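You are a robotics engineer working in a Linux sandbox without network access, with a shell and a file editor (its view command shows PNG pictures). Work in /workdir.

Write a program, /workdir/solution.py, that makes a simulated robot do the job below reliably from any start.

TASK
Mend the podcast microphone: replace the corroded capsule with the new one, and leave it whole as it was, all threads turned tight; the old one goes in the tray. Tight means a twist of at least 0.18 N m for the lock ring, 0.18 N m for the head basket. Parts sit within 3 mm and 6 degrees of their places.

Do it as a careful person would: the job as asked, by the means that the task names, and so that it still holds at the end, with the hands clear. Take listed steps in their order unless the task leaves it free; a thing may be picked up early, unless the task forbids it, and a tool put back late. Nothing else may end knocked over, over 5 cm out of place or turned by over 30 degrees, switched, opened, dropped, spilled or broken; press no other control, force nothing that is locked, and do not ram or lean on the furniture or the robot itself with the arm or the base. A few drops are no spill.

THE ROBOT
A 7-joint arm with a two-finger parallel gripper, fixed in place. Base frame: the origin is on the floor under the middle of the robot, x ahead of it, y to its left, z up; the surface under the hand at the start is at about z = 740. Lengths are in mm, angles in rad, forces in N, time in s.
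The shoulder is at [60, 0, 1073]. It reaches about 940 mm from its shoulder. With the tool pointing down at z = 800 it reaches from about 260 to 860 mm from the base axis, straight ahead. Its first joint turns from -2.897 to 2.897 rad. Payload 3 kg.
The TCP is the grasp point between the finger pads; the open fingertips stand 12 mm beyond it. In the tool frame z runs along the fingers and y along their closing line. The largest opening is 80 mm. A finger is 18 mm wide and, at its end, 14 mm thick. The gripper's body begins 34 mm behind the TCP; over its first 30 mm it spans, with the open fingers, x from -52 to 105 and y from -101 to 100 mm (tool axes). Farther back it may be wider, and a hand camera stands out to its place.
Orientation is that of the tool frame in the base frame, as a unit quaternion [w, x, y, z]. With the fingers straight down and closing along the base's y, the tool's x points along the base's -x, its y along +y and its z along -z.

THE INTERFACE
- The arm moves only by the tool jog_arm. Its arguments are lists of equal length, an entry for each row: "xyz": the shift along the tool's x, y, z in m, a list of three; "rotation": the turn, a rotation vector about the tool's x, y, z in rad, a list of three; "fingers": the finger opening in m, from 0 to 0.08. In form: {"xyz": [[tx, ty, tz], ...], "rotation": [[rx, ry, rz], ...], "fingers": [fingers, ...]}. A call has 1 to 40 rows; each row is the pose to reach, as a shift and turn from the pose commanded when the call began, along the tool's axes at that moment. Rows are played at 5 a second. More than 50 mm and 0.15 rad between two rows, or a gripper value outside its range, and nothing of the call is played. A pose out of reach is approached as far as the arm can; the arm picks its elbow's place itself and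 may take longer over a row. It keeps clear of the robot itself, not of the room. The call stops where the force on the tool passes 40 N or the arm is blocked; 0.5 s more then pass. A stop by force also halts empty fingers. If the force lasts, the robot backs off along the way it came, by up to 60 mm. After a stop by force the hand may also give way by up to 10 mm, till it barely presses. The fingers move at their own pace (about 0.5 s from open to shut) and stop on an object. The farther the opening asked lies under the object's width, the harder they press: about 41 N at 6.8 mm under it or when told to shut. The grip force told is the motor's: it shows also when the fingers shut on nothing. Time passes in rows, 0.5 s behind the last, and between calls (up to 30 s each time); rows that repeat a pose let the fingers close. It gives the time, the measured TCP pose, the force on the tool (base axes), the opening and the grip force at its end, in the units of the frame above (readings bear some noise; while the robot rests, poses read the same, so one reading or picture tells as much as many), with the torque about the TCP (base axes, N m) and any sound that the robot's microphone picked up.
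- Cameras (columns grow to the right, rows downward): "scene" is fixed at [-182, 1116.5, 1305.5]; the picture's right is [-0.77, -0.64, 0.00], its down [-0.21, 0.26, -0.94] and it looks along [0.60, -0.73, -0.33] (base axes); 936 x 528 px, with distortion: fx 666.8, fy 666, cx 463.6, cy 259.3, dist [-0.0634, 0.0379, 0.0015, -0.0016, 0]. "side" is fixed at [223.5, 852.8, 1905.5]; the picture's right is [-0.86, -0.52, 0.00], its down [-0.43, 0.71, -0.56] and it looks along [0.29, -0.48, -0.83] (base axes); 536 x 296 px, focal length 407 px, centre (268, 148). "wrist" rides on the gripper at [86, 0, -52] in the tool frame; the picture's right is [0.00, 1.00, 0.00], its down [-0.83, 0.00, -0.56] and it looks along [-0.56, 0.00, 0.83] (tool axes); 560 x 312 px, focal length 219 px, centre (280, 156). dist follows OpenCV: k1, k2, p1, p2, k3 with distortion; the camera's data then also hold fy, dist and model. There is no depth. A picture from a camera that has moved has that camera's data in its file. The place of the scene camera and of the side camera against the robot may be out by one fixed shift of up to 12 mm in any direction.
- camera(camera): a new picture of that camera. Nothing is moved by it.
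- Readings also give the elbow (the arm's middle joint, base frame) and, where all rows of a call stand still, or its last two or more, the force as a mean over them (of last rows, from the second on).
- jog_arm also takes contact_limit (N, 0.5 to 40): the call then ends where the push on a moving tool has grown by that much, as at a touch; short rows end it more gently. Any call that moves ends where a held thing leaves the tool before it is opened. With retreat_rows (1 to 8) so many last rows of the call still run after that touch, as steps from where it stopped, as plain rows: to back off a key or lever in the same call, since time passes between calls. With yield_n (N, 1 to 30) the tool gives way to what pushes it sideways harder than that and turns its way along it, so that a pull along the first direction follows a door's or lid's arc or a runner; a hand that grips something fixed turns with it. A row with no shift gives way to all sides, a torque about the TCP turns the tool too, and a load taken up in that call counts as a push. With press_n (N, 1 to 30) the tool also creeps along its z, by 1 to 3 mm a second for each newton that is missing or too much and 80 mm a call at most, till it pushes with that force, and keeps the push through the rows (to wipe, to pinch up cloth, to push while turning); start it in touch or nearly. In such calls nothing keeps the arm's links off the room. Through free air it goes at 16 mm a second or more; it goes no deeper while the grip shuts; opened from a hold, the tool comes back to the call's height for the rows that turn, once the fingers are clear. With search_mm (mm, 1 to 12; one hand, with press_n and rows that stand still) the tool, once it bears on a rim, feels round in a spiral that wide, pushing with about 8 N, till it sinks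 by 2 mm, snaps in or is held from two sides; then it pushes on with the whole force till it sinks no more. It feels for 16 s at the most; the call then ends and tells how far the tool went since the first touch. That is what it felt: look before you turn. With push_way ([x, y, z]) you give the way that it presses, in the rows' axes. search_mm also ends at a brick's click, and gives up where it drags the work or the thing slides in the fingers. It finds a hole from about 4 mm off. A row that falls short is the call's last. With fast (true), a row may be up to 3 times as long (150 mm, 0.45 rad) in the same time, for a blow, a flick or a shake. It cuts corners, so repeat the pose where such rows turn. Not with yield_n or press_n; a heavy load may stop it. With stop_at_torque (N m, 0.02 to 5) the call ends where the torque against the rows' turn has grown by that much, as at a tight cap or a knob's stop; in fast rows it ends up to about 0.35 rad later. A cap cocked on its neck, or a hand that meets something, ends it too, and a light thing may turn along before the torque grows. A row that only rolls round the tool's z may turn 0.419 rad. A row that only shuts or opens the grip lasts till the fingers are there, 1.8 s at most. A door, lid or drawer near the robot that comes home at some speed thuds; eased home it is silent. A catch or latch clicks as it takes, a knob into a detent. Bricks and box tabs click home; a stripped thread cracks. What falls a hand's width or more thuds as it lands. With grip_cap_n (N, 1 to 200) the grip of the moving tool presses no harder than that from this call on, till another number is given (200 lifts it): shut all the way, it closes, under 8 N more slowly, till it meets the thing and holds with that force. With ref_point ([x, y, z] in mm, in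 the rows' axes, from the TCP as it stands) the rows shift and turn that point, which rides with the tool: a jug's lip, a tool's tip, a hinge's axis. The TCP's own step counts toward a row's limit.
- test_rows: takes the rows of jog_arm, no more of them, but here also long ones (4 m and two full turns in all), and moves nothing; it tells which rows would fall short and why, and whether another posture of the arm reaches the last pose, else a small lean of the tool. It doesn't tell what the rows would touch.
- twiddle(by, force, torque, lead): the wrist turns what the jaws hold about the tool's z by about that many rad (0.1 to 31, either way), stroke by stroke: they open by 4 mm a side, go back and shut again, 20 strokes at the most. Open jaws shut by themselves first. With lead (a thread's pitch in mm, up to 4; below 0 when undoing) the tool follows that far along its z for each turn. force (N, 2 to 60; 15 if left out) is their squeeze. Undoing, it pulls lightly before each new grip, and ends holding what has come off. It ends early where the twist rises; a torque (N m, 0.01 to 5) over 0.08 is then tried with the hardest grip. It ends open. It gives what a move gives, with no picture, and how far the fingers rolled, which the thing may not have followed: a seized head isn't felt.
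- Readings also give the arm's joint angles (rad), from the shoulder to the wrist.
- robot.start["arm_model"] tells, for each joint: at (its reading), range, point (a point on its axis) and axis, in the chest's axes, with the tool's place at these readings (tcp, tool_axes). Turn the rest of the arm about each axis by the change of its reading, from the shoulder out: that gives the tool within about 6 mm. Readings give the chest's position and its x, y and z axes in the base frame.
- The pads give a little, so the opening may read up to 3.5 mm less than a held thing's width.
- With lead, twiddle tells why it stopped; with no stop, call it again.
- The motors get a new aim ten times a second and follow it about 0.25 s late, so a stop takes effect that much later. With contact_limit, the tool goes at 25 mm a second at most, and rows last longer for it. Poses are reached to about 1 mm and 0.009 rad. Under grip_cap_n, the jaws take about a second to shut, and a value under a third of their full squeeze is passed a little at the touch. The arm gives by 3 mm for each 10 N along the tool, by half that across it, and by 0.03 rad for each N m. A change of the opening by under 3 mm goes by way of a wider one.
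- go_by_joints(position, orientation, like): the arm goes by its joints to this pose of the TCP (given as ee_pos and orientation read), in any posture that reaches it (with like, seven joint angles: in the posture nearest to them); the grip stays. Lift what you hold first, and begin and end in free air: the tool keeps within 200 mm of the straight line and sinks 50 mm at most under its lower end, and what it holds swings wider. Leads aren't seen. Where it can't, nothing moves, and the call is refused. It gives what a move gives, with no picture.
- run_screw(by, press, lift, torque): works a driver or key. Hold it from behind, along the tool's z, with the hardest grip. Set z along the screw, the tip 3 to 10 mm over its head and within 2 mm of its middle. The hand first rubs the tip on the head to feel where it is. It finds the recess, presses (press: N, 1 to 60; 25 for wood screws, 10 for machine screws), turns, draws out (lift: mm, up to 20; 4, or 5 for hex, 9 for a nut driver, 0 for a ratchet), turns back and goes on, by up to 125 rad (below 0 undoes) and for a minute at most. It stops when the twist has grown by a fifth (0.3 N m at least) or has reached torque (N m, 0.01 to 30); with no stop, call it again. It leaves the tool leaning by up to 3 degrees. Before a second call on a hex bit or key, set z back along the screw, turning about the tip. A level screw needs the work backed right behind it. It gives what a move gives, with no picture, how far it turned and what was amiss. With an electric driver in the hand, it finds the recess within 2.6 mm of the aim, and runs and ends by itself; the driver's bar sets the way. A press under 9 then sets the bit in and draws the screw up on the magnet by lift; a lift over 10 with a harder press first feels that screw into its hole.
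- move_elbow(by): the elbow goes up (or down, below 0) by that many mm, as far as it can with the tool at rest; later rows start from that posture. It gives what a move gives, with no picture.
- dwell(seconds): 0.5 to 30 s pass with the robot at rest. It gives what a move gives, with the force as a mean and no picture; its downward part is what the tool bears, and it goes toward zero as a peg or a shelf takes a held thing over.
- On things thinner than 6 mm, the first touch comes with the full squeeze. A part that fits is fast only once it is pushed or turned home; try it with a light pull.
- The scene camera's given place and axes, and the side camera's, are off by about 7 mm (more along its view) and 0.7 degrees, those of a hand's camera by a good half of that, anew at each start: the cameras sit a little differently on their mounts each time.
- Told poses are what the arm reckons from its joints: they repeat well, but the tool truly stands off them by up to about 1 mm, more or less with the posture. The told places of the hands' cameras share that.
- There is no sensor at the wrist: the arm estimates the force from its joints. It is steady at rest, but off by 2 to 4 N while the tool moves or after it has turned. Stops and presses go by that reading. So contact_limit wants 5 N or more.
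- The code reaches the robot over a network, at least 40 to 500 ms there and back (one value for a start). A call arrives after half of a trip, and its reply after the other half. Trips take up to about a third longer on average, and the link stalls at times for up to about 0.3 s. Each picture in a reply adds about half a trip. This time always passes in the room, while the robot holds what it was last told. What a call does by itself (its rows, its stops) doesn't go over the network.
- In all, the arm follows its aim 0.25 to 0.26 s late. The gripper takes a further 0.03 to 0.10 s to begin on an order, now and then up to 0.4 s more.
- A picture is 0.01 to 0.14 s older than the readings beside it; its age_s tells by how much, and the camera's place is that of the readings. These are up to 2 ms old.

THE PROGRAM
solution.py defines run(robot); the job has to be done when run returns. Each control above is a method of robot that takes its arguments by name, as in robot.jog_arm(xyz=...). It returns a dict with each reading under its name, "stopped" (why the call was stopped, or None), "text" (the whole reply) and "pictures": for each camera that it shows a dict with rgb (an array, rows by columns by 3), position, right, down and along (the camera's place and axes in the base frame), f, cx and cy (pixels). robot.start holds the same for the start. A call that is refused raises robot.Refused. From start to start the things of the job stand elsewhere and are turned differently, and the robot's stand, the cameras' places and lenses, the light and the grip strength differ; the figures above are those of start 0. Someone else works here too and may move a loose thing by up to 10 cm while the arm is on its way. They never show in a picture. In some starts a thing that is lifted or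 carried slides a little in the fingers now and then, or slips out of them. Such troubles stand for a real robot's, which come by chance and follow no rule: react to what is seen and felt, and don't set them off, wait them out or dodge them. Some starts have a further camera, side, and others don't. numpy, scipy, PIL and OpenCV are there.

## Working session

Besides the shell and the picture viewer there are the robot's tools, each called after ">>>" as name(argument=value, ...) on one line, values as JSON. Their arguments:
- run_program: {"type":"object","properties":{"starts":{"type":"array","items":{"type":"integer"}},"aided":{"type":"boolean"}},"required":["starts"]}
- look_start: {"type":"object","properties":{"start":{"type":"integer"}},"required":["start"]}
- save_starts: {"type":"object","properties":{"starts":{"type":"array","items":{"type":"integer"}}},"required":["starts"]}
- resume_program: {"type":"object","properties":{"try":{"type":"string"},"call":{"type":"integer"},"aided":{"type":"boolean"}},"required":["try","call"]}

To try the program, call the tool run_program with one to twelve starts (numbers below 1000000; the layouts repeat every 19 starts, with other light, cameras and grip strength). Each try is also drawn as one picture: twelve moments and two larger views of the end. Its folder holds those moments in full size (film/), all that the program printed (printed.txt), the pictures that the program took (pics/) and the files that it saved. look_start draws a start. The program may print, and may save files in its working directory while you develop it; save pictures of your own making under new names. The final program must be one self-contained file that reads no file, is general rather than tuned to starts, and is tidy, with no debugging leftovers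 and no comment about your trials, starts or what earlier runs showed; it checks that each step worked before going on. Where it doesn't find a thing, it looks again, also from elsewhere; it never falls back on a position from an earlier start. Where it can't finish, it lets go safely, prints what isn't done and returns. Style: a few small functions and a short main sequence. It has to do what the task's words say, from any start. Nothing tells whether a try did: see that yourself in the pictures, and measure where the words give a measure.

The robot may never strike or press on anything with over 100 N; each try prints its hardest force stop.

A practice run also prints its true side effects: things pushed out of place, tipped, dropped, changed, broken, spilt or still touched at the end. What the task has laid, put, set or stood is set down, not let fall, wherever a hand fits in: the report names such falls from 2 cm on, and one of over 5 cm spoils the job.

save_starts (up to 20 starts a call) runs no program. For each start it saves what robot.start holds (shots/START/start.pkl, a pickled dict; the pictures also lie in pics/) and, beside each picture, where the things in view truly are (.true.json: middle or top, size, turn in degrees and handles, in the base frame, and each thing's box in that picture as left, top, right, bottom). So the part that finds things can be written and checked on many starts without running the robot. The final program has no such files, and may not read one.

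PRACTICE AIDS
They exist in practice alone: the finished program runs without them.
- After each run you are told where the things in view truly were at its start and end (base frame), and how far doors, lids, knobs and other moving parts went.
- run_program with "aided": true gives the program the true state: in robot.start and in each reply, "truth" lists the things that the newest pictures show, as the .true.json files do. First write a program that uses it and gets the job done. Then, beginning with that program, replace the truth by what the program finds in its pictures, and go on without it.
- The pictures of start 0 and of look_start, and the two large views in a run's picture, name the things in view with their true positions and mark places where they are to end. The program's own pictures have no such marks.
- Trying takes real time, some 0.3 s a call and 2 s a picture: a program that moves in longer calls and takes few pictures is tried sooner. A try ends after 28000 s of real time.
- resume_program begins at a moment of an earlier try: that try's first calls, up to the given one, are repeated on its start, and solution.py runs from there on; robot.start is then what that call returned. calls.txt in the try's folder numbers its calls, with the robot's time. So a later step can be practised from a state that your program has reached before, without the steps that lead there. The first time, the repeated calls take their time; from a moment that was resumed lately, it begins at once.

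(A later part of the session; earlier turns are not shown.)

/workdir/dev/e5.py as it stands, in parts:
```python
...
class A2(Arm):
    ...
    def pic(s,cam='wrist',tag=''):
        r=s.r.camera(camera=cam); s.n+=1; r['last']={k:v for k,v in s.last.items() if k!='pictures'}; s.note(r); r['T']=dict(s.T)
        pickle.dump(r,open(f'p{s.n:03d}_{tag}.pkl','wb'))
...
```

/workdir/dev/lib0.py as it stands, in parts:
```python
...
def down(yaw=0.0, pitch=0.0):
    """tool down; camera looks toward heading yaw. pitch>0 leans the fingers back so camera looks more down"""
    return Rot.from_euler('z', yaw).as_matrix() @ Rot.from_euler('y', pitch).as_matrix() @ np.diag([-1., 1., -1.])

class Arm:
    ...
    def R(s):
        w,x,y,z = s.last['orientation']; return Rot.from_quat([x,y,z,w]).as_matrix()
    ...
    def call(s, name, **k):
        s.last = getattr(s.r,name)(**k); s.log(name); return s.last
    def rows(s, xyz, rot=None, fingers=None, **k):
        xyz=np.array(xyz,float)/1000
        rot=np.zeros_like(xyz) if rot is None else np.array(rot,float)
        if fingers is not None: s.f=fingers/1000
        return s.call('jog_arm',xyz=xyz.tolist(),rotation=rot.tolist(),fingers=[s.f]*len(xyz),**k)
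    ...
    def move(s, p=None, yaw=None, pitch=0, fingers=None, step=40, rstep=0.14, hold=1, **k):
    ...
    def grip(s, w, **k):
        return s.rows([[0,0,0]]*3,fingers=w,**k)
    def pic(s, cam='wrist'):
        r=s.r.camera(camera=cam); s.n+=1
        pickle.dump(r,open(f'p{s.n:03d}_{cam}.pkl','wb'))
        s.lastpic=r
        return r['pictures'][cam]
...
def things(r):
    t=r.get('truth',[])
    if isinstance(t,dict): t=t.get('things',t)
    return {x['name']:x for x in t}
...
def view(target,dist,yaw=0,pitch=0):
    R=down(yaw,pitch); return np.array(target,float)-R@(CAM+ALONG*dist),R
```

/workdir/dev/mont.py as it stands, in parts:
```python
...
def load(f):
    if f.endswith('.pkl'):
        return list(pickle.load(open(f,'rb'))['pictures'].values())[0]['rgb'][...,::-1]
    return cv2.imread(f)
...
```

```bash
cd /workdir; cat $(ls -td runs/* | head -1)/log.txt | sed 's/\.0\([],]\)/\1/g; s/, /,/g'
```

```text
back t38 [679.2,259.9,860] y-75 j7 1.73 F [0.6,0.1,-0.8] Tz -0.03 w 61.9 [([680,260,846],-90,0),([680,260,793],-90,0)]  
grip t39 [680.3,260,859.9] y-75 j7 1.73 F [3.9,1.2,-1.9] Tz 0.08 w 47.9 [([680,260,846],-90,0),([680,260,793],-90,0)]  
roll t43 [681.5,259.3,861.1] y212 j7 -2.85 F [1.7,1.2,0.4] Tz -0.15 w 47.9 [([680,260,847],-163,0),([680,260,793],-90,0)]  
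back t54 [680.1,260.1,860.6] y-75 j7 1.72 F [1,0.8,-1] Tz 0.02 w 62.2 [([680,260,847],-163,0),([680,260,793],-90,0)]  
grip t56 [680.4,260.1,860.7] y-75 j7 1.72 F [1.2,1,-0.9] Tz -0.06 w 49.6 [([680,260,847],-163,0),([680,260,793],-90,0)]  
roll t60 [681.4,259.9,861.4] y212 j7 -2.84 F [2,0.4,-0.9] Tz -0.09 w 49.6 [([680,260,848],124,0),([680,260,793],-90,0)]  
back t71 [680,260.2,861.5] y-75 j7 1.74 F [0.4,1,-1.4] Tz -0.02 w 61.5 [([680,260,848],124,0),([680,260,793],-90,0)]  
grip t73 [680.2,260.2,861.5] y-75 j7 1.74 F [0.3,0.9,-1] Tz -0.01 w 48.6 [([680,260,848],124,0),([680,260,793],-90,0)]  
roll t77 [681.3,260.1,862.6] y212 j7 -2.85 F [1.8,-0.4,-3] Tz -0.19 w 48.6 [([680,260,849],50,0),([680,260,793],-90,0)]  
roll t92 [680.9,258.2,863.7] y109 j7 -1.19 F [-1,-3.1,-1.5] Tz -0.1 w 49.6 [([680,260,849],-126,0),([680,260,793],-90,0)]  
fine t93 [681.1,258.4,863.7] y121 j7 -1.38 F [2.2,-3.1,-0.4] Tz 0.01 w 49.6 [([680,260,849],-114,0),([680,260,793],-90,0)]  
fine t94 [681.3,258.5,863.8] y132 j7 -1.56 F [2.8,-2.8,0.9] Tz 0.08 w 49.6 [([680,260,849],-103,0),([680,260,793],-90,0)]  
fine t95 [681.4,258.7,863.5] y144 j7 -1.75 F [2.4,-3.6,0.6] Tz -0.03 w 49.6 [([680,260,849],-91,0),([680,260,793],-90,0)]  
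fine t96 [681.1,259.3,863.9] y155 j7 -1.92 F [2.4,0.3,0.6] Tz 0.0 w 49.6 [([679,260,849],-80,0),([680,260,793],-90,0)]  
fine t97 [681,259.5,863.9] y166 j7 -2.10 F [2.8,-0.1,1.2] Tz -0.13 w 49.6 [([679,260,849],-69,1),([680,260,793],-90,0)]  
fine t97 [681.2,259.8,863.8] y178 j7 -2.30 F [3.9,-0.9,-0.2] Tz 0.11 w 49.6 [([679,260,849],-57,1),([680,260,793],-90,0)]  
fine t98 [681,259.8,863.7] y189 j7 -2.48 F [2.1,-1.7,1.5] Tz -0.02 w 49.6 [([679,260,849],-46,1),([680,260,793],-90,0)]  
fine t99 [680.8,260.2,863.8] y201 j7 -2.67 F [3.5,0.2,0.7] Tz 0.0 w 49.6 [([679,260,849],-34,1),([680,260,793],-90,0)]  
fine t100 [680.7,260.1,863.7] y212 j7 -2.85 F [3.1,0.9,0.1] Tz 0.08 w 49.6 [([679,260,849],-23,0),([680,260,793],-90,0)]  
pull t101 [680.7,260.1,863.9] y212 j7 -2.85 F [3.9,1.1,-1.6] Tz 0.02 w 49.6 [([679,260,850],-23,1),([680,260,793],-90,0)]  
pull t102 [680.8,260,865] y212 j7 -2.86 F [2.8,1.4,-1.9] Tz -0.03 w 49.6 [([679,260,850],-23,0),([680,260,793],-90,0)]  
pull t103 [680.2,259.9,865.7] y212 j7 -2.85 F [2.6,-0.7,-2.2] Tz -0.04 w 49.6 [([679,260,851],-23,1),([680,260,793],-90,0)]  
pull t104 [679.6,260,866.5] y212 j7 -2.86 F [0.3,-0.5,-1.5] Tz 0.02 w 49.6 [([678,260,852],-23,1),([680,260,793],-90,0)]  
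touch t109 [681.1,259.6,863.8] y212 j7 -2.85 F [6.6,0.1,-2.8] Tz 0.08 w 49.6 [([680,260,849],-23,0),([680,260,793],-90,0)] stopped in row 7: the force on the tool changed by as much a 
roll t113 [680,260,862.9] y-75 j7 1.71 F [1.7,0.8,-2] Tz 0.05 w 49.6 [([680,260,848],51,0),([680,260,793],-90,0)]  
grip t126 [680.3,259.2,862.7] y212 j7 -2.85 F [1.9,-1.2,0.3] Tz -0.07 w 48.6 [([680,260,848],51,0),([680,260,793],-90,0)]  
roll t130 [680.2,258.9,861.7] y-75 j7 1.72 F [4.9,-0.4,-0.2] Tz 0.15 w 48.6 [([680,260,848],124,0),([680,260,793],-90,0)]  
grip t143 [680.7,259.2,862.7] y212 j7 -2.86 F [-1.1,-3.5,2.7] Tz 0.01 w 49.6 [([680,260,848],124,0),([680,260,793],-90,0)]  
roll t147 [680.1,259.2,861.6] y-75 j7 1.71 F [2.6,-4.3,0.1] Tz 0.2 w 49.6 [([680,260,847],-163,0),([680,260,793],-90,0)]  
grip t160 [680.5,259.2,862] y212 j7 -2.86 F [2,-2,-0.5] Tz 0.08 w 47.9 [([680,260,847],-163,0),([680,260,793],-90,0)]  
roll t163 [680.2,259,861.1] y28 j7 0.08 F [3.8,-2.9,1.4] Tz 0.04 w 47.9 [([680,260,846],13,0),([680,260,793],-90,0)]  
tight t170 [680.1,259.2,861] y-9 j7 0.66 F [-0.2,-0.7,-0.5] Tz -0.06 w 47.9 [([680,260,846],-24,0),([680,260,793],-90,0)] stopped in row 24: the torque grew by the amount asked; the  
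again t171 [680.1,259.2,861] y-9 j7 0.66 F [0,0.3,0.1] Tz -0.01 w 47.9 [([680,260,846],-24,0),([680,260,793],-90,0)] stopped in row 3: the torque grew by the amount asked; the c 
```

```bash
cd /workdir; python3 - <<'E'
import pickle,glob,collections
c=collections.Counter()
for f in glob.glob('runs/009*/p*.pkl'):
    r=pickle.load(open(f,'rb'))
    for k in r['last']: c[k]+=1
    for k in r['last']:
        if c[k]<3 and c['text']>20: print(k,r['last'][k])
print(c)
E
awk '$2>158 && $2<168' runs/009_start11/calls.txt
cat > dev/e7.py <<'E'
import sys
def run(robot):
    sys.stdout=open('log.txt','w',buffering=1)
    a=Arm(robot); a.log=lambda t:None
    F=lambda: things(a.last)['foam insert']
    def st(tag):
        l=a.last
        print(tag,l['ee_pos'],'y%.0f'%np.degrees(a.wyaw),'w',l['gripper_width'],l['finger_force'],F()['centre'],F()['yaw'],F()['tilt'])
    a.pic(); a.grip(0); st('held')
    a.grip(44); st('open44')
    a.call('dwell',seconds=5); st('wait')
    a.grip(0); st('shut'); a.grip(44); st('open44')
    a.rows([[0,0,1],[0,0,2],[0,0,3]]); st('down3')
    a.rows([[0,0,-3]]); st('up3'); a.grip(60); st('open60')
    rng=np.random.default_rng(0)
    for cap in (4,12,200):
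      for yaw in (0,0,5,10,15,20,25,30):
        c=np.array(F()['centre']); y=np.radians(F()['yaw']+90+yaw)
        p=[*(c[:2]+rng.uniform(-.5,.5,2)),771.5]
        a.move(p,y); a.grip(0,grip_cap_n=cap); a.grip(0); w=a.last['gripper_width'],a.last['finger_force']
        a.rows([[0,0,-5],[0,0,-5],[0,0,-2],[0,0,0.5]])
        a.grip(46); stuck=np.linalg.norm(F()['centre'][:2]-a.p[:2])>3
        print(cap,yaw,w,'STUCK' if stuck else '',end='; ')
        if stuck:
            a.rows([[0,0,1],[0,0,2],[0,0,3]]); c=np.array(F()['centre']); a.grip(60); print('after wipe moved',np.linalg.norm(c-F()['centre']))
        else: a.grip(60)
      print()
E
cat dev/lib0.py dev/e7.py > solution.py
```

```text
stops so far 3, the hardest at 46 N
stops so far 3, the hardest at 46 N
stopped in row 3 the force on the tool passed its limit at 40 N (the readings are from after the stop); the commanded pose is now the measured one
stopped in row 1 the held thing left the tool; the commanded pose is now the measured one
Counter({'stopped': 312, 'text': 312, 'time_s': 312, 'ee_pos': 312, 'orientation': 312, 'contact_force': 312, 'ft_torque': 312, 'gripper_width': 312, 'finger_force': 312, 'joint angles': 312, 'elbow': 312, "joints allow a turn about the tool's z of": 312, 'chest position': 312, 'chest axes': 312, 'truth': 312, 'stops so far': 38, 'mean force': 32, 'stopped in row 3': 1, 'stopped in row 1': 1})
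41 158.1 s camera
42 160.1 s jog_arm
43 161.7 s jog_arm
44 161.9 s camera
45 164.5 s jog_arm
46 166.0 s jog_arm
47 167.5 s jog_arm
```

>>> resume_program(try="009_start11", call=45, aided=true)

```text
start 11: the program ran to its end; ended at 427 s after 164 calls; force stops 4, the hardest at 40 N; side effects: none; picture: runs/011_start11/film.png
truly, at the start (base frame, mm): new capsule middle [506.0, 532.0, 772.0], turned 179.0 degrees; head basket middle [530.0, 360.0, 846.0], turned -90.0 degrees; tray top [530.0, 70.0, 758.0], turned -90.0 degrees
truly, at the end (base frame, mm): new capsule middle [505.0, 532.0, 772.0], turned 179.0 degrees; foam insert middle [611.0, 277.0, 768.0], turned -70.0 degrees; lock ring middle [517.0, 354.0, 833.0], turned -96.0 degrees; head basket middle [508.0, 258.0, 779.0], turned 22.0 degrees; corroded capsule middle [517.0, 354.0, 841.0], turned -96.0 degrees; tray top [529.0, 70.0, 758.0], turned -90.0 degrees; beige kit board middle [579.0, 360.0, 753.0], turned -90.0 degrees; podcast microphone middle [517.0, 354.0, 793.0], turned -96.0 degrees; red scrap tray middle [529.0, 70.0, 765.0], turned -90.0 degrees; microphone leaflet middle [851.0, 335.0, 873.0], turned -91.0 degrees
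```

```bash
cd /workdir; cat $(ls -td runs/* | head -1)/log.txt | sed 's/\.0\([],]\)/\1/g; s/, /,/g'
```

```text
held [629.6,260.1,770.7] y-0 w 35.8 12.1 [629,260,768] -90.0 1
open44 [629.5,260.1,770.7] y-0 w 43.7 0.0 [629,256,768] -90.0 2
wait [629.6,260.1,770.8] y-0 w 43.7 0.0 [629,256,768] -90.0 1
shut [629.6,260,770.7] y-0 w 35.8 11.6 [629,260,768] -90.0 0
open44 [629.6,259.9,770.7] y-0 w 43.7 0.1 [629,256,769] -90.0 2
down3 [630,260,770.6] y-0 w 43.9 0.5 [630,256,768] -90.0 1
up3 [629.9,259.9,770.7] y-0 w 43.7 0.0 [630,256,768] -90.0 1
open60 [629.9,259.9,770.7] y-0 w 59.8 0.1 [630,248,769] -90.0 2
4 0 (36.2,5.0) STUCK; after wipe moved 7.0
4 0 (37,4.4) ; 4 5 (35.8,3.2) STUCK; after wipe moved 7.0710678118654755
4 10 (36,4.3) ; 4 15 (34.8,4.1) STUCK; after wipe moved 7.3484692283495345
4 20 (36,4.0) ; 4 25 (35.8,3.2) STUCK; after wipe moved 7.211102550927978
4 30 (38.2,5.0) ; 
12 0 (36,10.4) ; 12 0 (36,11.1) ; 12 5 (36,10.9) ; 12 10 (35.3,11.9) STUCK; after wipe moved 0.0
12 15 (35,10.8) ; 12 20 (35.3,11.3) ; 12 25 (35.8,9.3) STUCK; after wipe moved 0.0
12 30 (35.8,10.2) ; 
200 0 (35.3,38.7) ; 200 0 (35.5,38.8) STUCK; after wipe moved 7.280109889280518
200 5 (35.8,38.7) ; 200 10 (35.3,38.7) STUCK; after wipe moved 0.0
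200 15 (34.8,39.1) STUCK; after wipe moved 0.0
200 20 (34.6,39.1) STUCK; after wipe moved 0.0
200 25 (35,39.3) STUCK; after wipe moved 0.0
200 30 (35.5,38.9) ; 
```

```bash
cd /workdir; cat > dev/e7.py <<'E'
import sys
def run(robot):
    sys.stdout=open('log.txt','w',buffering=1)
    a=Arm(robot); a.log=lambda t:None
    F=lambda: things(a.last)['foam insert']
    a.f=0; a.move(a.p+[0,0,150]); a.move([350,120,900],0); a.pic(); a.move([350,120,765],0); a.move([350,120,756.7],0,step=3)
    rng=np.random.default_rng(0)
    def release():
        a.grip(52); d=a.R.T@(F()['centre']-a.p); return d[1] if abs(d[1])>3 else 0
    def unstick():
        for k in range(8):
            a.grip(0); a.rows([[0,0,2],[0,0,3],[0,0,3],[0,0,3],[0,0,0]],[[0,0,0],[0,0,0],[0,0,.2],[0,0,.4],[0,0,.4]])
            if not release(): return k
        return 'X'
    if release(): print('first',unstick())
    for dx,dz,cap in ((0,17,12),(0,31,12),(4.5,17,12),(0,25,12),(0,17,200),(0,31,200)):
      print(dx,dz,cap,end=': ')
      for yaw in range(0,30,3):
        c=np.array(F()['centre']); y=np.radians((F()['yaw']+45)%90-45+yaw)
        p=np.r_[c[:2]+rng.uniform(-.3,.3,2),740+dz]+down(y)[:,0]*dx
        a.move(p,y,step=10); a.grip(0,grip_cap_n=cap); w=a.last['gripper_width']
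        a.rows([[0,0,-5],[0,0,-5],[0,0,-2],[0,0,0.5]])
        s=release()
        print(yaw,w,'S%d/%s'%(s,unstick()) if s else '',end='; ')
      print()
E
cat dev/lib0.py dev/e7.py > solution.py
```

```text
(no output)
```

>>> resume_program(try="009_start11", call=45, aided=true)

```text
start 11: the program ran to its end; ended at 1397 s after 726 calls; force stops 1, the hardest at 42 N; side effects: dm foam is still touched; picture: runs/012_start11/film.png
truly, at the start (base frame, mm): new capsule middle [506.0, 532.0, 772.0], turned 179.0 degrees; head basket middle [530.0, 360.0, 846.0], turned -90.0 degrees; tray top [530.0, 70.0, 758.0], turned -90.0 degrees
truly, at the end (base frame, mm): new capsule middle [506.0, 532.0, 772.0], turned 179.0 degrees; foam insert middle [323.0, 7.0, 769.0], turned 95.0 degrees; lock ring middle [530.0, 360.0, 833.0], turned -90.0 degrees; head basket middle [541.0, 210.0, 786.0], turned 91.0 degrees; corroded capsule middle [530.0, 360.0, 841.0], turned -90.0 degrees; tray top [530.0, 70.0, 758.0], turned -90.0 degrees; red scrap tray middle [530.0, 70.0, 765.0], turned -90.0 degrees; podcast microphone middle [530.0, 360.0, 793.0], turned -90.0 degrees; beige kit board middle [580.0, 360.0, 753.0], turned -90.0 degrees
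```

```bash
cd /workdir; cat $(ls -td runs/* | head -1)/log.txt | sed 's/\.0\([],]\)/\1/g; s/, /,/g'
```

```text
first X
0 17 12: 0 35.8 ; 3 35.8 S7/1; 6 35.3 S-5/0; 9 35.5 ; 12 35.0 ; 15 35.3 ; 18 34.8 ; 21 35.5 S-8/0; 24 35.5 S-8/6; 27 35.8 S-7/1; 
0 31 12: 0 35.5 ; 3 35.5 ; 6 35.3 ; 9 35.0 ; 12 35.0 ; 15 35.0 ; 18 35.0 ; 21 35.3 ; 24 35.5 ; 27 35.5 ; 
4.5 17 12: 0 35.8 ; 3 35.5 S8/4; 6 36.0 ; 9 35.3 ; 12 35.0 ; 15 34.8 ; 18 34.8 ; 21 35.3 ; 24 35.5 S-7/3; 27 35.8 ; 
0 25 12: 0 35.8 ; 3 35.5 ; 6 35.5 ; 9 35.3 ; 12 35.0 ; 15 35.0 ; 18 35.0 ; 21 35.5 ; 24 35.5 ; 27 35.5 ; 
0 17 200: 0 35.5 ; 3 35.3 S7/X; 6 36.0 S8/X; 9 35.5 S-7/2; 12 34.6 ; 15 34.3 S-8/X; 18 34.6 S-7/2; 21 34.8 ; 24 35.0 S8/X; 27 35.0 S9/X; 
0 31 200: 0 34.8 S8/X; 3 34.8 S8/X; 6 34.8 S8/X; 9 34.8 S7/X; 12 34.8 S7/X; 15 34.8 S8/X; 18 34.8 S8/X; 21 34.8 S7/X; 24 34.8 S8/X; 27 34.8 S8/X; 
```

```bash
cd /workdir; cat > dev/v0.py <<'E'
import numpy as np, cv2, pickle, glob
from scipy.spatial.transform import Rotation as Rot
from scipy.optimize import least_squares
UP=np.array([0,0,1.])
def unit(v): return v/np.maximum(np.linalg.norm(v,axis=-1,keepdims=True),1e-9)
def sample(img,px):
    px=np.asarray(px,np.float32); flat=px.reshape(-1,px.shape[-2],2)
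    return cv2.remap(img,flat,None,cv2.INTER_LINEAR).reshape(px.shape[:-1]+img.shape[2:])
class View:
    def __init__(s,pic,mount=np.zeros(6)):
        s.pic=pic; s.img=cv2.GaussianBlur(pic['rgb'].astype(np.float32),(0,0),0.7); s.remount(mount)
    def remount(s,m):
        A=np.array([s.pic[k] for k in ('right','down','along')])
        s.origin=s.pic['position']+m[:3]@A; s.axes=Rot.from_rotvec(m[3:]).as_matrix()@A
    def project(s,P):
        q=(P-s.origin)@s.axes.T
        return q[...,:2]/np.maximum(q[...,2:],1)*s.pic['f']+[s.pic['cx'],s.pic['cy']]
def outline(shape,eye):
    P=[];T=[];I=[]
    b=np.arctan2(eye[1],eye[0])
    for i,(r,z0,z1) in enumerate(shape):
        a=b+np.linspace(0,2*np.pi,int(12+1.6*r),endpoint=False)
        for j,z in enumerate({z0,z1} if z0==z1 else (z0,z1)):
            P.append(np.c_[r*np.cos(a),r*np.sin(a),a*0+z]); T.append(np.c_[-np.sin(a),np.cos(a),a*0]); I+= [(i,j+1)]*len(a)
        z=np.arange(z0+1.5,z1-1,2.5)
        for a in b+np.array([-1,1])*np.arccos(min(1,r/np.hypot(*eye[:2]))):
            P.append(np.c_[z*0+r*np.cos(a),z*0+r*np.sin(a),z]); T.append(np.tile(UP,(len(z),1))); I+=[(i,0)]*len(z)
    P=np.vstack(P);T=np.vstack(T)
    ray=P[:,None]+unit(eye-P)[:,None]*np.geomspace(.5,140,60)[:,None]
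    rr=np.hypot(ray[...,0],ray[...,1]); hid=np.zeros(len(P),bool)
    for r,z0,z1 in shape: hid|=((rr<r-.1)&(ray[...,2]>z0+.1)&(ray[...,2]<z1-.1)).any(1)
    return P[~hid],T[~hid],np.array(I)[~hid]
def edges(v,P,T,reach):
    px=v.project(P); t=unit(v.project(P+.5*T)-px); n=t[:,::-1]*[1,-1]
    off=np.arange(-reach-.75,reach+.8,.25)
    prof=sum(sample(v.img,px[:,None]+off[:,None]*n[:,None]+k*t[:,None]) for k in (-1,0,1))/3
    g=np.linalg.norm(prof[:,6:]-prof[:,:-6],axis=2)/1.5; off=off[3:-3]
    k=(g*np.exp(-.5*(off/reach/1.0)**2)*np.pad((g[:,1:-1]>=g[:,2:])&(g[:,1:-1]>=g[:,:-2]),((0,0),(1,1)))).argmax(1)
    s=g[np.arange(len(k)),k]
    ok=(k>0)&(px>6).all(1)&(px<[553,305]).all(1)
    return px+off[k,None]*n,n,ok*s**2/(s**2+8**2)
def draw(v,P,sc=3,crop=None,hits=None,gam=.6):
    im=(255*(v.pic['rgb']/255)**gam).astype('uint8')[...,::-1]
    im=cv2.resize(im,None,fx=sc,fy=sc,interpolation=cv2.INTER_CUBIC)
    for p in v.project(P): cv2.circle(im,tuple(np.clip(np.round((p+.5)*sc-.5),-9999,9999).astype(int).tolist()),1 if sc>2 else 0,(0,0,255),-1)
    if crop: im=im[crop[1]*sc:crop[3]*sc,crop[0]*sc:crop[2]*sc]
    return im
def load(f): return pickle.load(open(f,'rb'))
E
cat > dev/t1.py <<'E'
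from v0 import *
shape=[(64,0,9),(24,12,60),(26,60,74),(25,74,120),(22,120,124)]
ims=[]
for s in (1,4,6,7,9,10,11,12):
    fs=sorted(glob.glob(f'../runs/009_start{s}/p00*_cal.pkl')+glob.glob(f'../runs/009_start{s}/p00[123]*.pkl'))
    rs=[load(f) for f in fs]; vs=[View(r['pictures']['wrist']) for r in rs]
    tr=np.r_[rs[0]['T']['head basket']['centre'][:2],754.]
    x=np.r_[tr,np.zeros(6)]
    for reach in (12,8,5,3,2,2):
        D=[]
        for v in vs:
            v.remount(x[3:]); P,T,I=outline(shape,v.origin-x[:3]); D.append((v,P,*edges(v,P+x[:3],T,reach)))
        def res(x):
            out=[x[3:]/[4,4,4,.007,.007,.007]]
            for v,P,h,n,w in D:
                v.remount(x[3:]); out.append(w*((v.project(P+x[:3])-h)*n).sum(1))
            return np.concatenate(out)
        o=least_squares(res,x,loss='cauchy',f_scale=reach/5,x_scale='jac'); x=o.x
    print(s,np.round(x[:3]-tr,2),np.round(x[3:6],1),np.round(np.degrees(x[6:]),2),np.median(abs(o.fun)).round(2))
    if s in (4,6): ims.append(np.hstack([draw(D[k][0],D[k][1]+x[:3],3,c) for k,c in ((4,(180,20,380,250)),(2,(20,70,240,300)))]))
cv2.imwrite('../pics/m.png',np.vstack(ims))
E
cd dev; time python3 t1.py
```

```text
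1 [ 0.51 -1.17 -0.39] [-1.9  2.2  0.1] [-0.31 -0.85 -0.12] 0.44
4 [ -0.28  -0.58 -92.32] [ -2.6 -49.5  72.6] [-0.71 -0.44  0.24] 0.45
6 [-0.23  0.18 -8.1 ] [1.5 0.2 5.7] [-0.57 -0.08  0.06] 0.43
7 [ 0.05  0.44 -3.63] [-4.4  0.2 -0.9] [-0.56 -0.11 -0.  ] 0.4
9 [-0.1  -0.18 14.  ] [ -0.1  12.5 -16.7] [-0.8  -0.52 -0.18] 0.41
10 [-0.87  0.63 -3.36] [-2.3 -1.1 -1.2] [-0.74 -0.05 -0.2 ] 0.45
11 [ 0.23 -0.23 -1.09] [-2.7 -0.3 12. ] [-1.04 -0.25  0.31] 0.4
12 [-0.28 -0.43 -7.5 ] [ 2.9 -0.  -0.2] [-0.96 -0.2  -0.34] 0.37
real	0m8.356s
user	0m13.715s
sys	0m0.532s
```

View /workdir/pics/m.png

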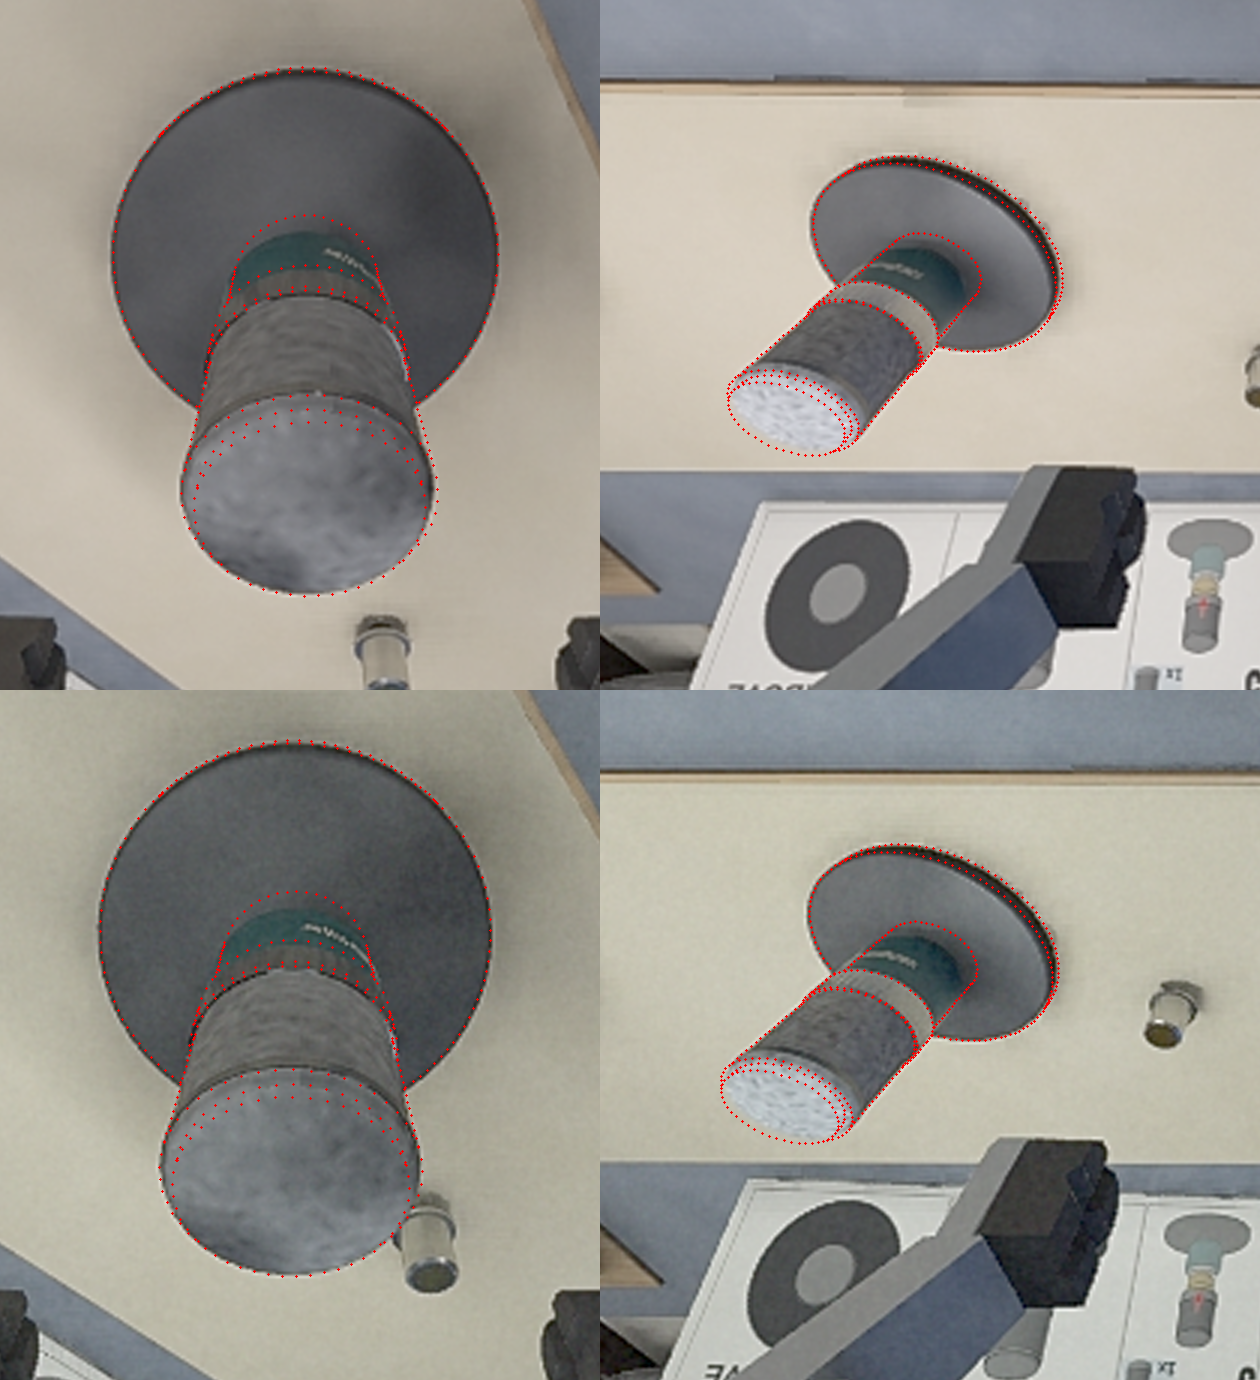

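```bash
cd /workdir; cat > dev/e8.py <<'E'
import sys
def run(robot):
    sys.stdout=open('log.txt','w',buffering=1)
    a=Arm(robot); a.move(a.p+[0,0,80])
    def shot(t,d,yaw,pitch):
        yaw,pitch=np.radians([yaw,pitch]); p,R=view(t,d,yaw,pitch)
        a.move([*p[:2],980],yaw,pitch); a.move(p,yaw,pitch,hold=3,contact_limit=12); a.pic(); a.move([*p[:2],980],yaw,pitch)
    for yaw in (-50,40,130,220):
        a.move([530,310,880],np.radians(yaw),hold=3); a.pic()
    a.move([530,310,980],0.5)
    shot([530,310,815],140,10,-42)
    shot([480,210,790],125,45,-42)
    shot([561,170,795],140,70,-42)
    shot([640,229,790],130,110,-42)
    shot([640,390,785],125,-60,-38)
    shot([514,475,790],120,30,-42)
E
cat dev/lib0.py dev/e8.py > solution.py
```

```text
(no output)
```

>>> resume_program(try="005_start0", call=107, aided=true)

```text
start 0: the program ran to its end; ended at 404 s after 35 calls; force stops 0; side effects: none; picture: runs/013_start0/film.png
truly, at the start (base frame, mm): new capsule middle [514.0, 475.0, 772.0], turned -63.0 degrees; head basket middle [530.0, 310.0, 846.0], turned -90.0 degrees; tray top [530.0, 20.0, 758.0], turned -90.0 degrees; podcast microphone middle [530.0, 310.0, 793.0], turned -90.0 degrees
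truly, at the end (base frame, mm): new capsule middle [514.0, 475.0, 772.0], turned -63.0 degrees; foam insert middle [640.0, 229.0, 768.0], turned -90.0 degrees; lock ring middle [640.0, 390.0, 760.0], turned 76.0 degrees; head basket middle [561.0, 170.0, 786.0], turned 91.0 degrees; corroded capsule middle [480.0, 210.0, 772.0], turned -91.0 degrees; tray top [530.0, 20.0, 758.0], turned -90.0 degrees; podcast microphone middle [530.0, 310.0, 793.0], turned -90.0 degrees; beige kit board middle [580.0, 310.0, 753.0], turned -90.0 degrees; microphone leaflet middle [850.0, 356.0, 873.0], turned -89.0 degrees; yellow t-shirt middle [550.0, 844.0, 775.0], its own corners (two of the hem, then the upper outer ends) [[545.0, 763.0, 742.0], [527.0, 839.0, 741.0], [648.0, 860.0, 741.0], [477.0, 783.0, 743.0]], the middle of its top edge [602.0, 936.0, 742.0], 17% lying open
```

```bash
cd /workdir; d=$(ls -td runs/* | head -1); grep -c "out of reach" $d/log.txt; python3 - <<E
import pickle,glob,cv2,numpy as np
ims=[]
for f in sorted(glob.glob('$d/p*.pkl'))[4:]:
    im=pickle.load(open(f,'rb'))['pictures']['wrist']['rgb'][40:230,205:355][::-1,::-1,::-1]
    ims.append(cv2.resize((255*(im/255)**.6).astype('uint8'),None,fx=3.3,fy=3.3,interpolation=cv2.INTER_CUBIC))
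cv2.imwrite('pics/m.png',np.vstack([np.hstack(ims[:3]),np.hstack(ims[3:])[200:]]))
E
```

```text
0
```

View /workdir/pics/m.png

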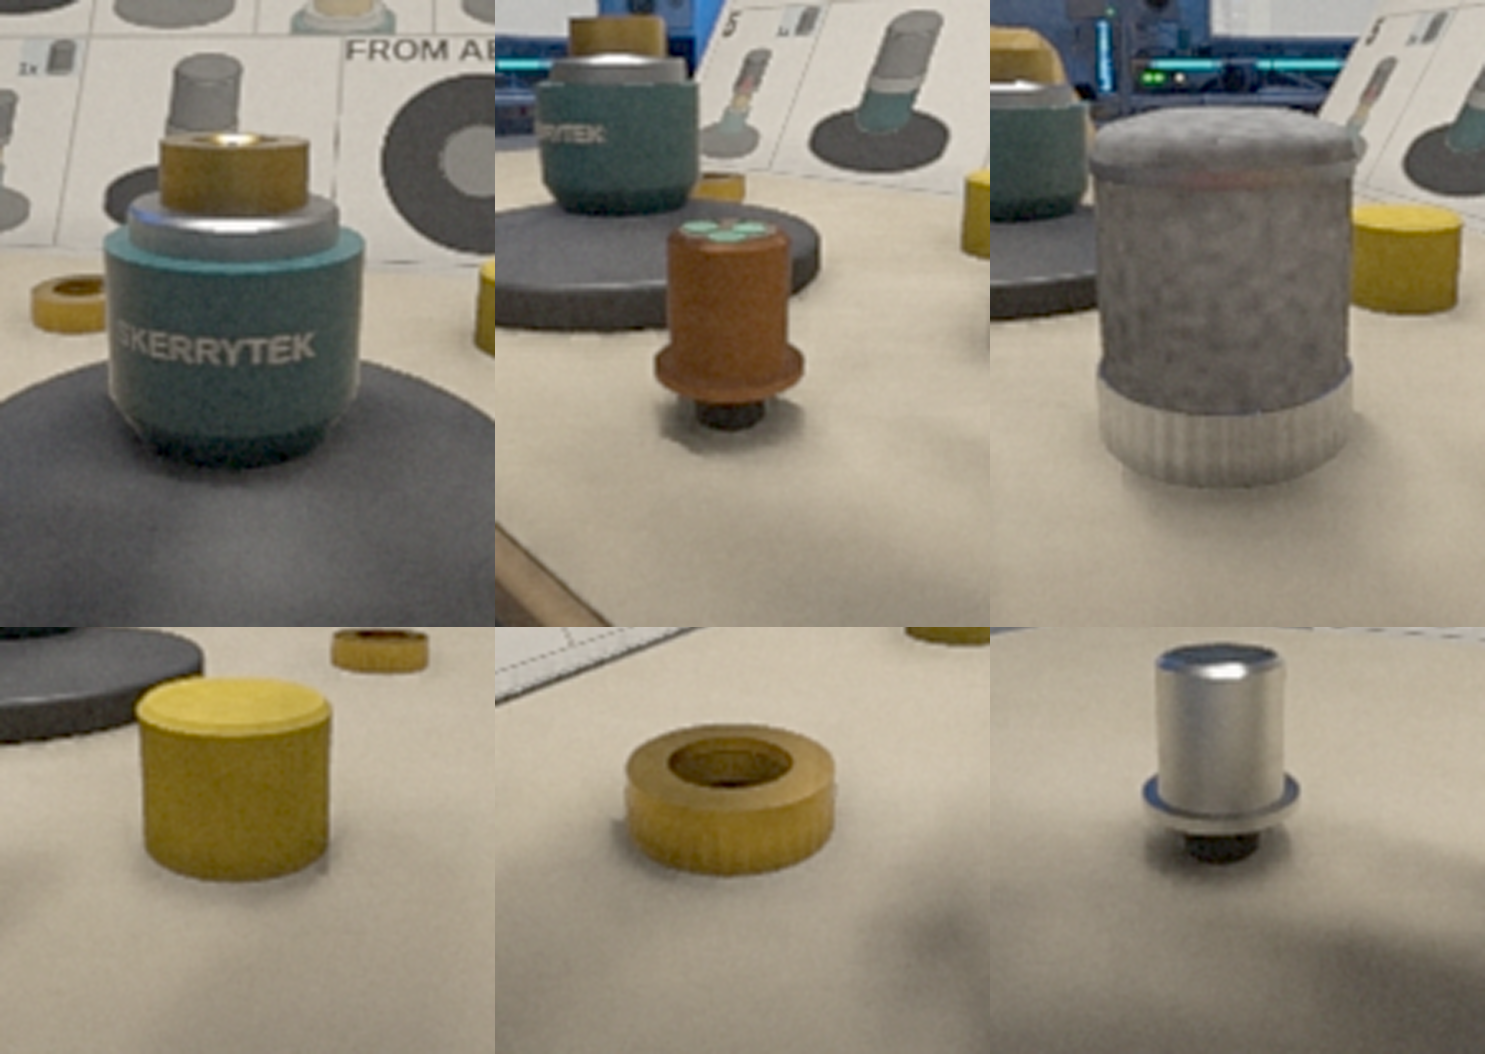

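```bash
cd /workdir/dev; cat >> v0.py <<'E'
def outline2(prof,eye,marks=(),solids=None):
    """returns param description (vertex a, vertex b, frac, angle), tangents"""
    prof=np.array(prof,float); V=np.vstack([prof,np.reshape(marks,(-1,2))]); rows=[]
    b=np.arctan2(eye[1],eye[0]); rho=np.hypot(*eye[:2])
    for i,(r,z) in enumerate(V):
        for a in b+np.linspace(0,2*np.pi,int(12+1.6*r),endpoint=False): rows.append((i,i,0,a,-np.sin(a),np.cos(a),0))
    for i in range(len(prof)-1):
        (r0,z0),(r1,z1)=prof[i:i+2]
        if z1-z0<3: continue
        s=(r1-r0)/(z1-z0); c=(r0+s*(eye[2]-z0))/rho
        if abs(c)<1:
            for a in b+np.array([-1,1])*np.arccos(c):
                for z in np.arange(1.5,z1-z0-1,2.5): rows.append((i,i+1,z/(z1-z0),a,s*np.cos(a),s*np.sin(a),1))
    rows=np.array(rows); P=pts(V,rows)
    ray=P[:,None]+unit(eye-P)[:,None]*np.geomspace(.5,140,70)[:,None]
    rr=np.hypot(ray[...,0],ray[...,1]); hid=np.zeros(len(P),bool)
    for q in (solids or [prof]): hid|=(rr<np.interp(ray[...,2],np.maximum.accumulate(q[:,1]),q[:,0],0,0)-.05).any(1)
    return rows[~hid]
def pts(V,rows):
    rz=V[rows[:,0].astype(int)]*(1-rows[:,2:3])+V[rows[:,1].astype(int)]*rows[:,2:3]
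    return np.c_[rz[:,0]*np.cos(rows[:,3]),rz[:,0]*np.sin(rows[:,3]),rz[:,1]]
E
cat > t2.py <<'E'
from v0 import *
par=dict(b1=9,b2r=62,b2=11,b3r=20,b3=13,br=24.5,b4=22,b5=58,b6r=23,cr=20,c1=66,c2r=18,c2=68,nr=14,hr=8,
 sr=6.5,f1=12,k1=34,kr=9.5,kb=11,fr=14, a1=14,ar=25,a2=55,a3=58,atr=25.7,a4r=23,a4=61,a5r=17,o1=26,o2r=16,orr=18,rr=19,rb=11.5,R=64,ab=26)
keys=list(par)
def shapes(v):
    g=dict(zip(keys,v))
    return {k:(np.array(eval(p,{},g),float),np.reshape(eval(m,{},g),(-1,2))) for k,(p,m) in dict(
     body=("[(R,0),(R,b1),(b2r,b2),(b3r,b3),(br,b4),(br,b5),(b6r,60),(cr,60),(cr,c1),(c2r,c2),(nr,c2),(nr,79)]","[(hr,79)]"),
     cap=("[(sr,0),(sr,10),(fr,10),(fr,f1),(kb,f1),(kb,k1),(kr,36)]","[]"),
     basket=("[(ab,0),(ab,a1),(ar,a1),(ar,a2),(atr,a2),(atr,a3),(a4r,a4),(a5r,64)]","[]"),
     foam=("[(orr,0),(orr,o1),(o2r,28)]","[]"),ring=("[(rr,0),(rr,12)]","[(rb,12)]")).items()}
objs=[('body',(530,310)),('cap',(480,210)),('basket',(561,170)),('foam',(640,229)),('ring',(640,390)),('cap',(514,475))]
def V(f): return View(load(f)['pictures']['wrist'])
v13=[V(f) for f in sorted(glob.glob('../runs/013*/p*.pkl'))]
obs=[(v,0) for v in v13[:6]]+[(v13[4+i],i) for i in range(1,6)]+[(v13[6],3),(v13[7],4),(v13[0],3),(v13[0],2),(v13[1],4),(v13[3],1),(v13[2],5)]
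obs+=[(V(f'../runs/005_start0/p0{n:02d}_wrist.pkl'),o) for n,o in ((25,0),(26,0),(27,3),(27,4),(1,2),(7,3),(17,4),(23,1))]
obs+=[(V(f'../runs/003_start0/p0{n:02d}_wrist.pkl'),5) for n in (4,5,6,7,8)]
x0=np.r_[np.zeros(6),np.ravel([o[1] for o in objs]),np.zeros(3*len(obs)),list(par.values())].astype(float); x=x0.copy(); N=18+3*len(obs)
sig=np.r_[4,4,4,.007,.007,.007,[.7]*12,[.15]*3*len(obs),[.5]*len(par)]
def org(x,o,j): return np.r_[x[6+2*o:8+2*o],754]+x[18+3*j:21+3*j]
for it,reach in enumerate((10,6,4,3,2,2,1.5,1.5,1.5)):
    D=[];S=shapes(x[N:])
    for j,(v,o) in enumerate(obs):
        v.remount(x[:6]); p,m=S[objs[o][0]]; rows=outline2(p,v.origin-org(x,o,j),m)
        D.append((v,o,rows,*edges(v,pts(np.vstack([p,m]),rows)+org(x,o,j),rows[:,4:],reach)))
    def res(x):
        out=[(x-x0)/sig*np.r_[np.ones(18),np.ones(len(x)-18)*(10 if it<3 else .5)]];S=shapes(x[N:])
        for j,(v,o,rows,h,n,w) in enumerate(D):
            v.remount(x[:6]); e=((v.project(pts(np.vstack(S[objs[o][0]]),rows)+org(x,o,j))-h)*n).sum(1); out.append(w*e/(1+(e/(reach/5))**2)**.35)
        return np.concatenate(out)
    x=least_squares(res,x,x_scale=sig,max_nfev=6).x
print(np.round(x[:3],1),np.degrees(x[3:6]).round(2),(x[6:18]-x0[6:18]).round(1)); print(dict(zip(keys,x[N:].round(1).tolist())))
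S=shapes(x[N:]); ims=[]
for j in (4,6,7,8,9,10):
    v,o,rows=D[j][:3]; ims.append(draw(v,pts(np.vstack(S[objs[o][0]]),rows)+org(x,o,j),4,(225,80,335,205))[::-1,::-1])
cv2.imwrite('../pics/m.png',np.vstack([np.hstack(ims[:3]),np.hstack(ims[3:])[130:]]))
E
time OMP_NUM_THREADS=1 python3 t2.py
```

```text
[-2.8 -3.6 -2.6] [ 0.46 -0.23 -0.01] [-0.6  0.1 -0.  -0.1 -0.8  0.2 -0.3  0.6 -0.8  0.4 -0.8  0.4]
{'b1': 8.0, 'b2r': 63.9, 'b2': 11.2, 'b3r': 19.9, 'b3': 13.1, 'br': 25.5, 'b4': 22.0, 'b5': 59.8, 'b6r': 22.6, 'cr': 20.6, 'c1': 65.9, 'c2r': 19.3, 'c2': 67.0, 'nr': 14.4, 'hr': 8.5, 'sr': 6.3, 'f1': 11.9, 'k1': 34.6, 'kr': 9.6, 'kb': 10.9, 'fr': 13.9, 'a1': 14.0, 'ar': 25.0, 'a2': 56.0, 'a3': 56.3, 'atr': 25.4, 'a4r': 23.9, 'a4': 60.3, 'a5r': 17.1, 'o1': 26.4, 'o2r': 16.4, 'orr': 18.0, 'rr': 18.9, 'rb': 11.4, 'R': 63.9, 'ab': 26.0}
real	0m59.948s
user	0m57.646s
sys	0m2.242s
```

View /workdir/pics/m.png

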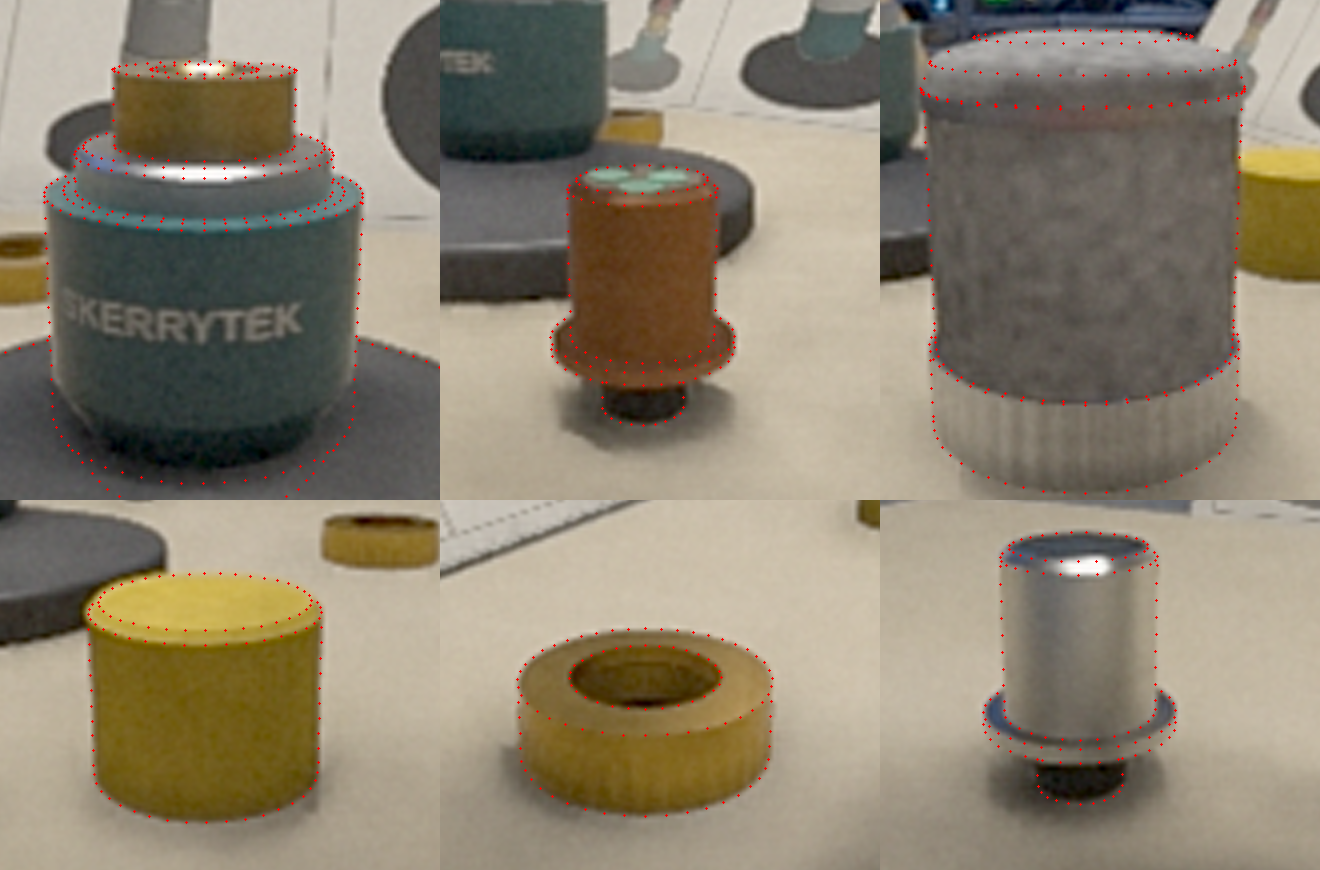

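```bash
cd /workdir; cat > dev/e9.py <<'E'
def run(robot):
    a=Arm(robot); a.log=lambda t:None
    for x in (-0.1,-0.7):
        r=robot.test_rows(xyz=[[0,0,0.05],[x,0,0.1]],rotation=[[0,0,0],[0,0,-3.5]],fingers=[0.08]*2); print({k:v for k,v in r.items() if k not in('truth',)})
    a.move([400,-60,950],np.pi/2,fingers=40)
    for pitch in (0,-25,-35,-50,45,58,70,82):
        t=np.radians(pitch); need=max(12,104*np.sin(-t)-34*np.cos(t),52*np.sin(t)-34*np.cos(t))
        a.move([400,-60,860],np.pi/2,t); a.move([400,-60,740+need+14],np.pi/2,t,contact_limit=12)
        for i in range(2): a.move([400,-60,745],np.pi/2,t,step=1.5,contact_limit=7)
        print(pitch,round(a.p[2]-740,1),round(need,1),a.last['joint angles'],(a.last['stopped'] or '')[:30],'out of reach' in a.last['text'])
        a.move([400,-60,860],np.pi/2,t)
E
cat dev/lib0.py dev/e9.py > solution.py
```

```text
(no output)
```

>>> run_program(starts=[14], aided=true)

```text
start 14: the program ran to its end; ended at 87 s after 43 calls; force stops 0; side effects: none; picture: runs/014_start14/film.png
truly, at the start (base frame, mm): new capsule middle [541.0, 563.0, 772.0], turned 12.0 degrees; head basket middle [530.0, 210.0, 846.0], turned -90.0 degrees; tray top [530.0, -80.0, 758.0], turned -90.0 degrees; podcast microphone middle [530.0, 210.0, 793.0], turned -90.0 degrees; beige kit board middle [580.0, 210.0, 753.0], turned -90.0 degrees; red scrap tray middle [530.0, -80.0, 765.0], turned -90.0 degrees
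truly, at the end (base frame, mm): new capsule middle [541.0, 563.0, 772.0], turned 12.0 degrees; head basket middle [530.0, 210.0, 846.0], turned -90.0 degrees; tray top [530.0, -80.0, 758.0], turned -90.0 degrees; red scrap tray middle [530.0, -80.0, 765.0], turned -90.0 degrees; podcast microphone middle [530.0, 210.0, 793.0], turned -90.0 degrees; beige kit board middle [580.0, 210.0, 753.0], turned -90.0 degrees
{'stopped': None, 'text': 'every row is in reach', 'every row is in reach': '', 'pictures': {}}
{'stopped': None, 'text': 'would fall short: row 2 (row 2: the arm is stretched; short by 301.0 mm and 1.501 rad; no clear posture reaches the last pose from here)', 'would fall short': 'row 2 (row 2: the arm is stretched; short by 301.0 mm and 1.501 rad; no clear posture reaches the last pose from here)', 'pictures': {}}
0 26.1 12 [0.34, 0.318, -0.297, 2.766, 0.92, 0.112, -2.428] stopped in row 3: the force on False
-25 28.7 13.1 [1.758, -0.51, -2.243, 2.763, -0.061, 0.265, -2.018] stopped in row 3: the force on False
-35 29.1 31.8 [1.607, -0.632, -2.187, 2.709, -0.014, 0.4, -2.149] stopped in row 3: the force on False
-50 40.2 57.8 [1.466, -0.784, -2.15, 2.616, 0.028, 0.634, -2.248] stopped in row 4: the force on False
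45 28.7 12.7 [0.511, 0.368, -0.412, 2.663, -1.246, 0.672, -0.25] stopped in row 3: the force on False
58 27.9 26.1 [0.552, 0.466, -0.318, 2.592, -1.192, 0.916, -0.175] stopped in row 3: the force on False
70 33.5 37.2 [0.588, 0.557, -0.258, 2.524, -1.143, 1.127, -0.136] stopped in row 3: the force on False
82 45.0 46.8 [0.628, 0.646, -0.227, 2.457, -1.098, 1.328, -0.108] stopped in row 3: the force on False
```

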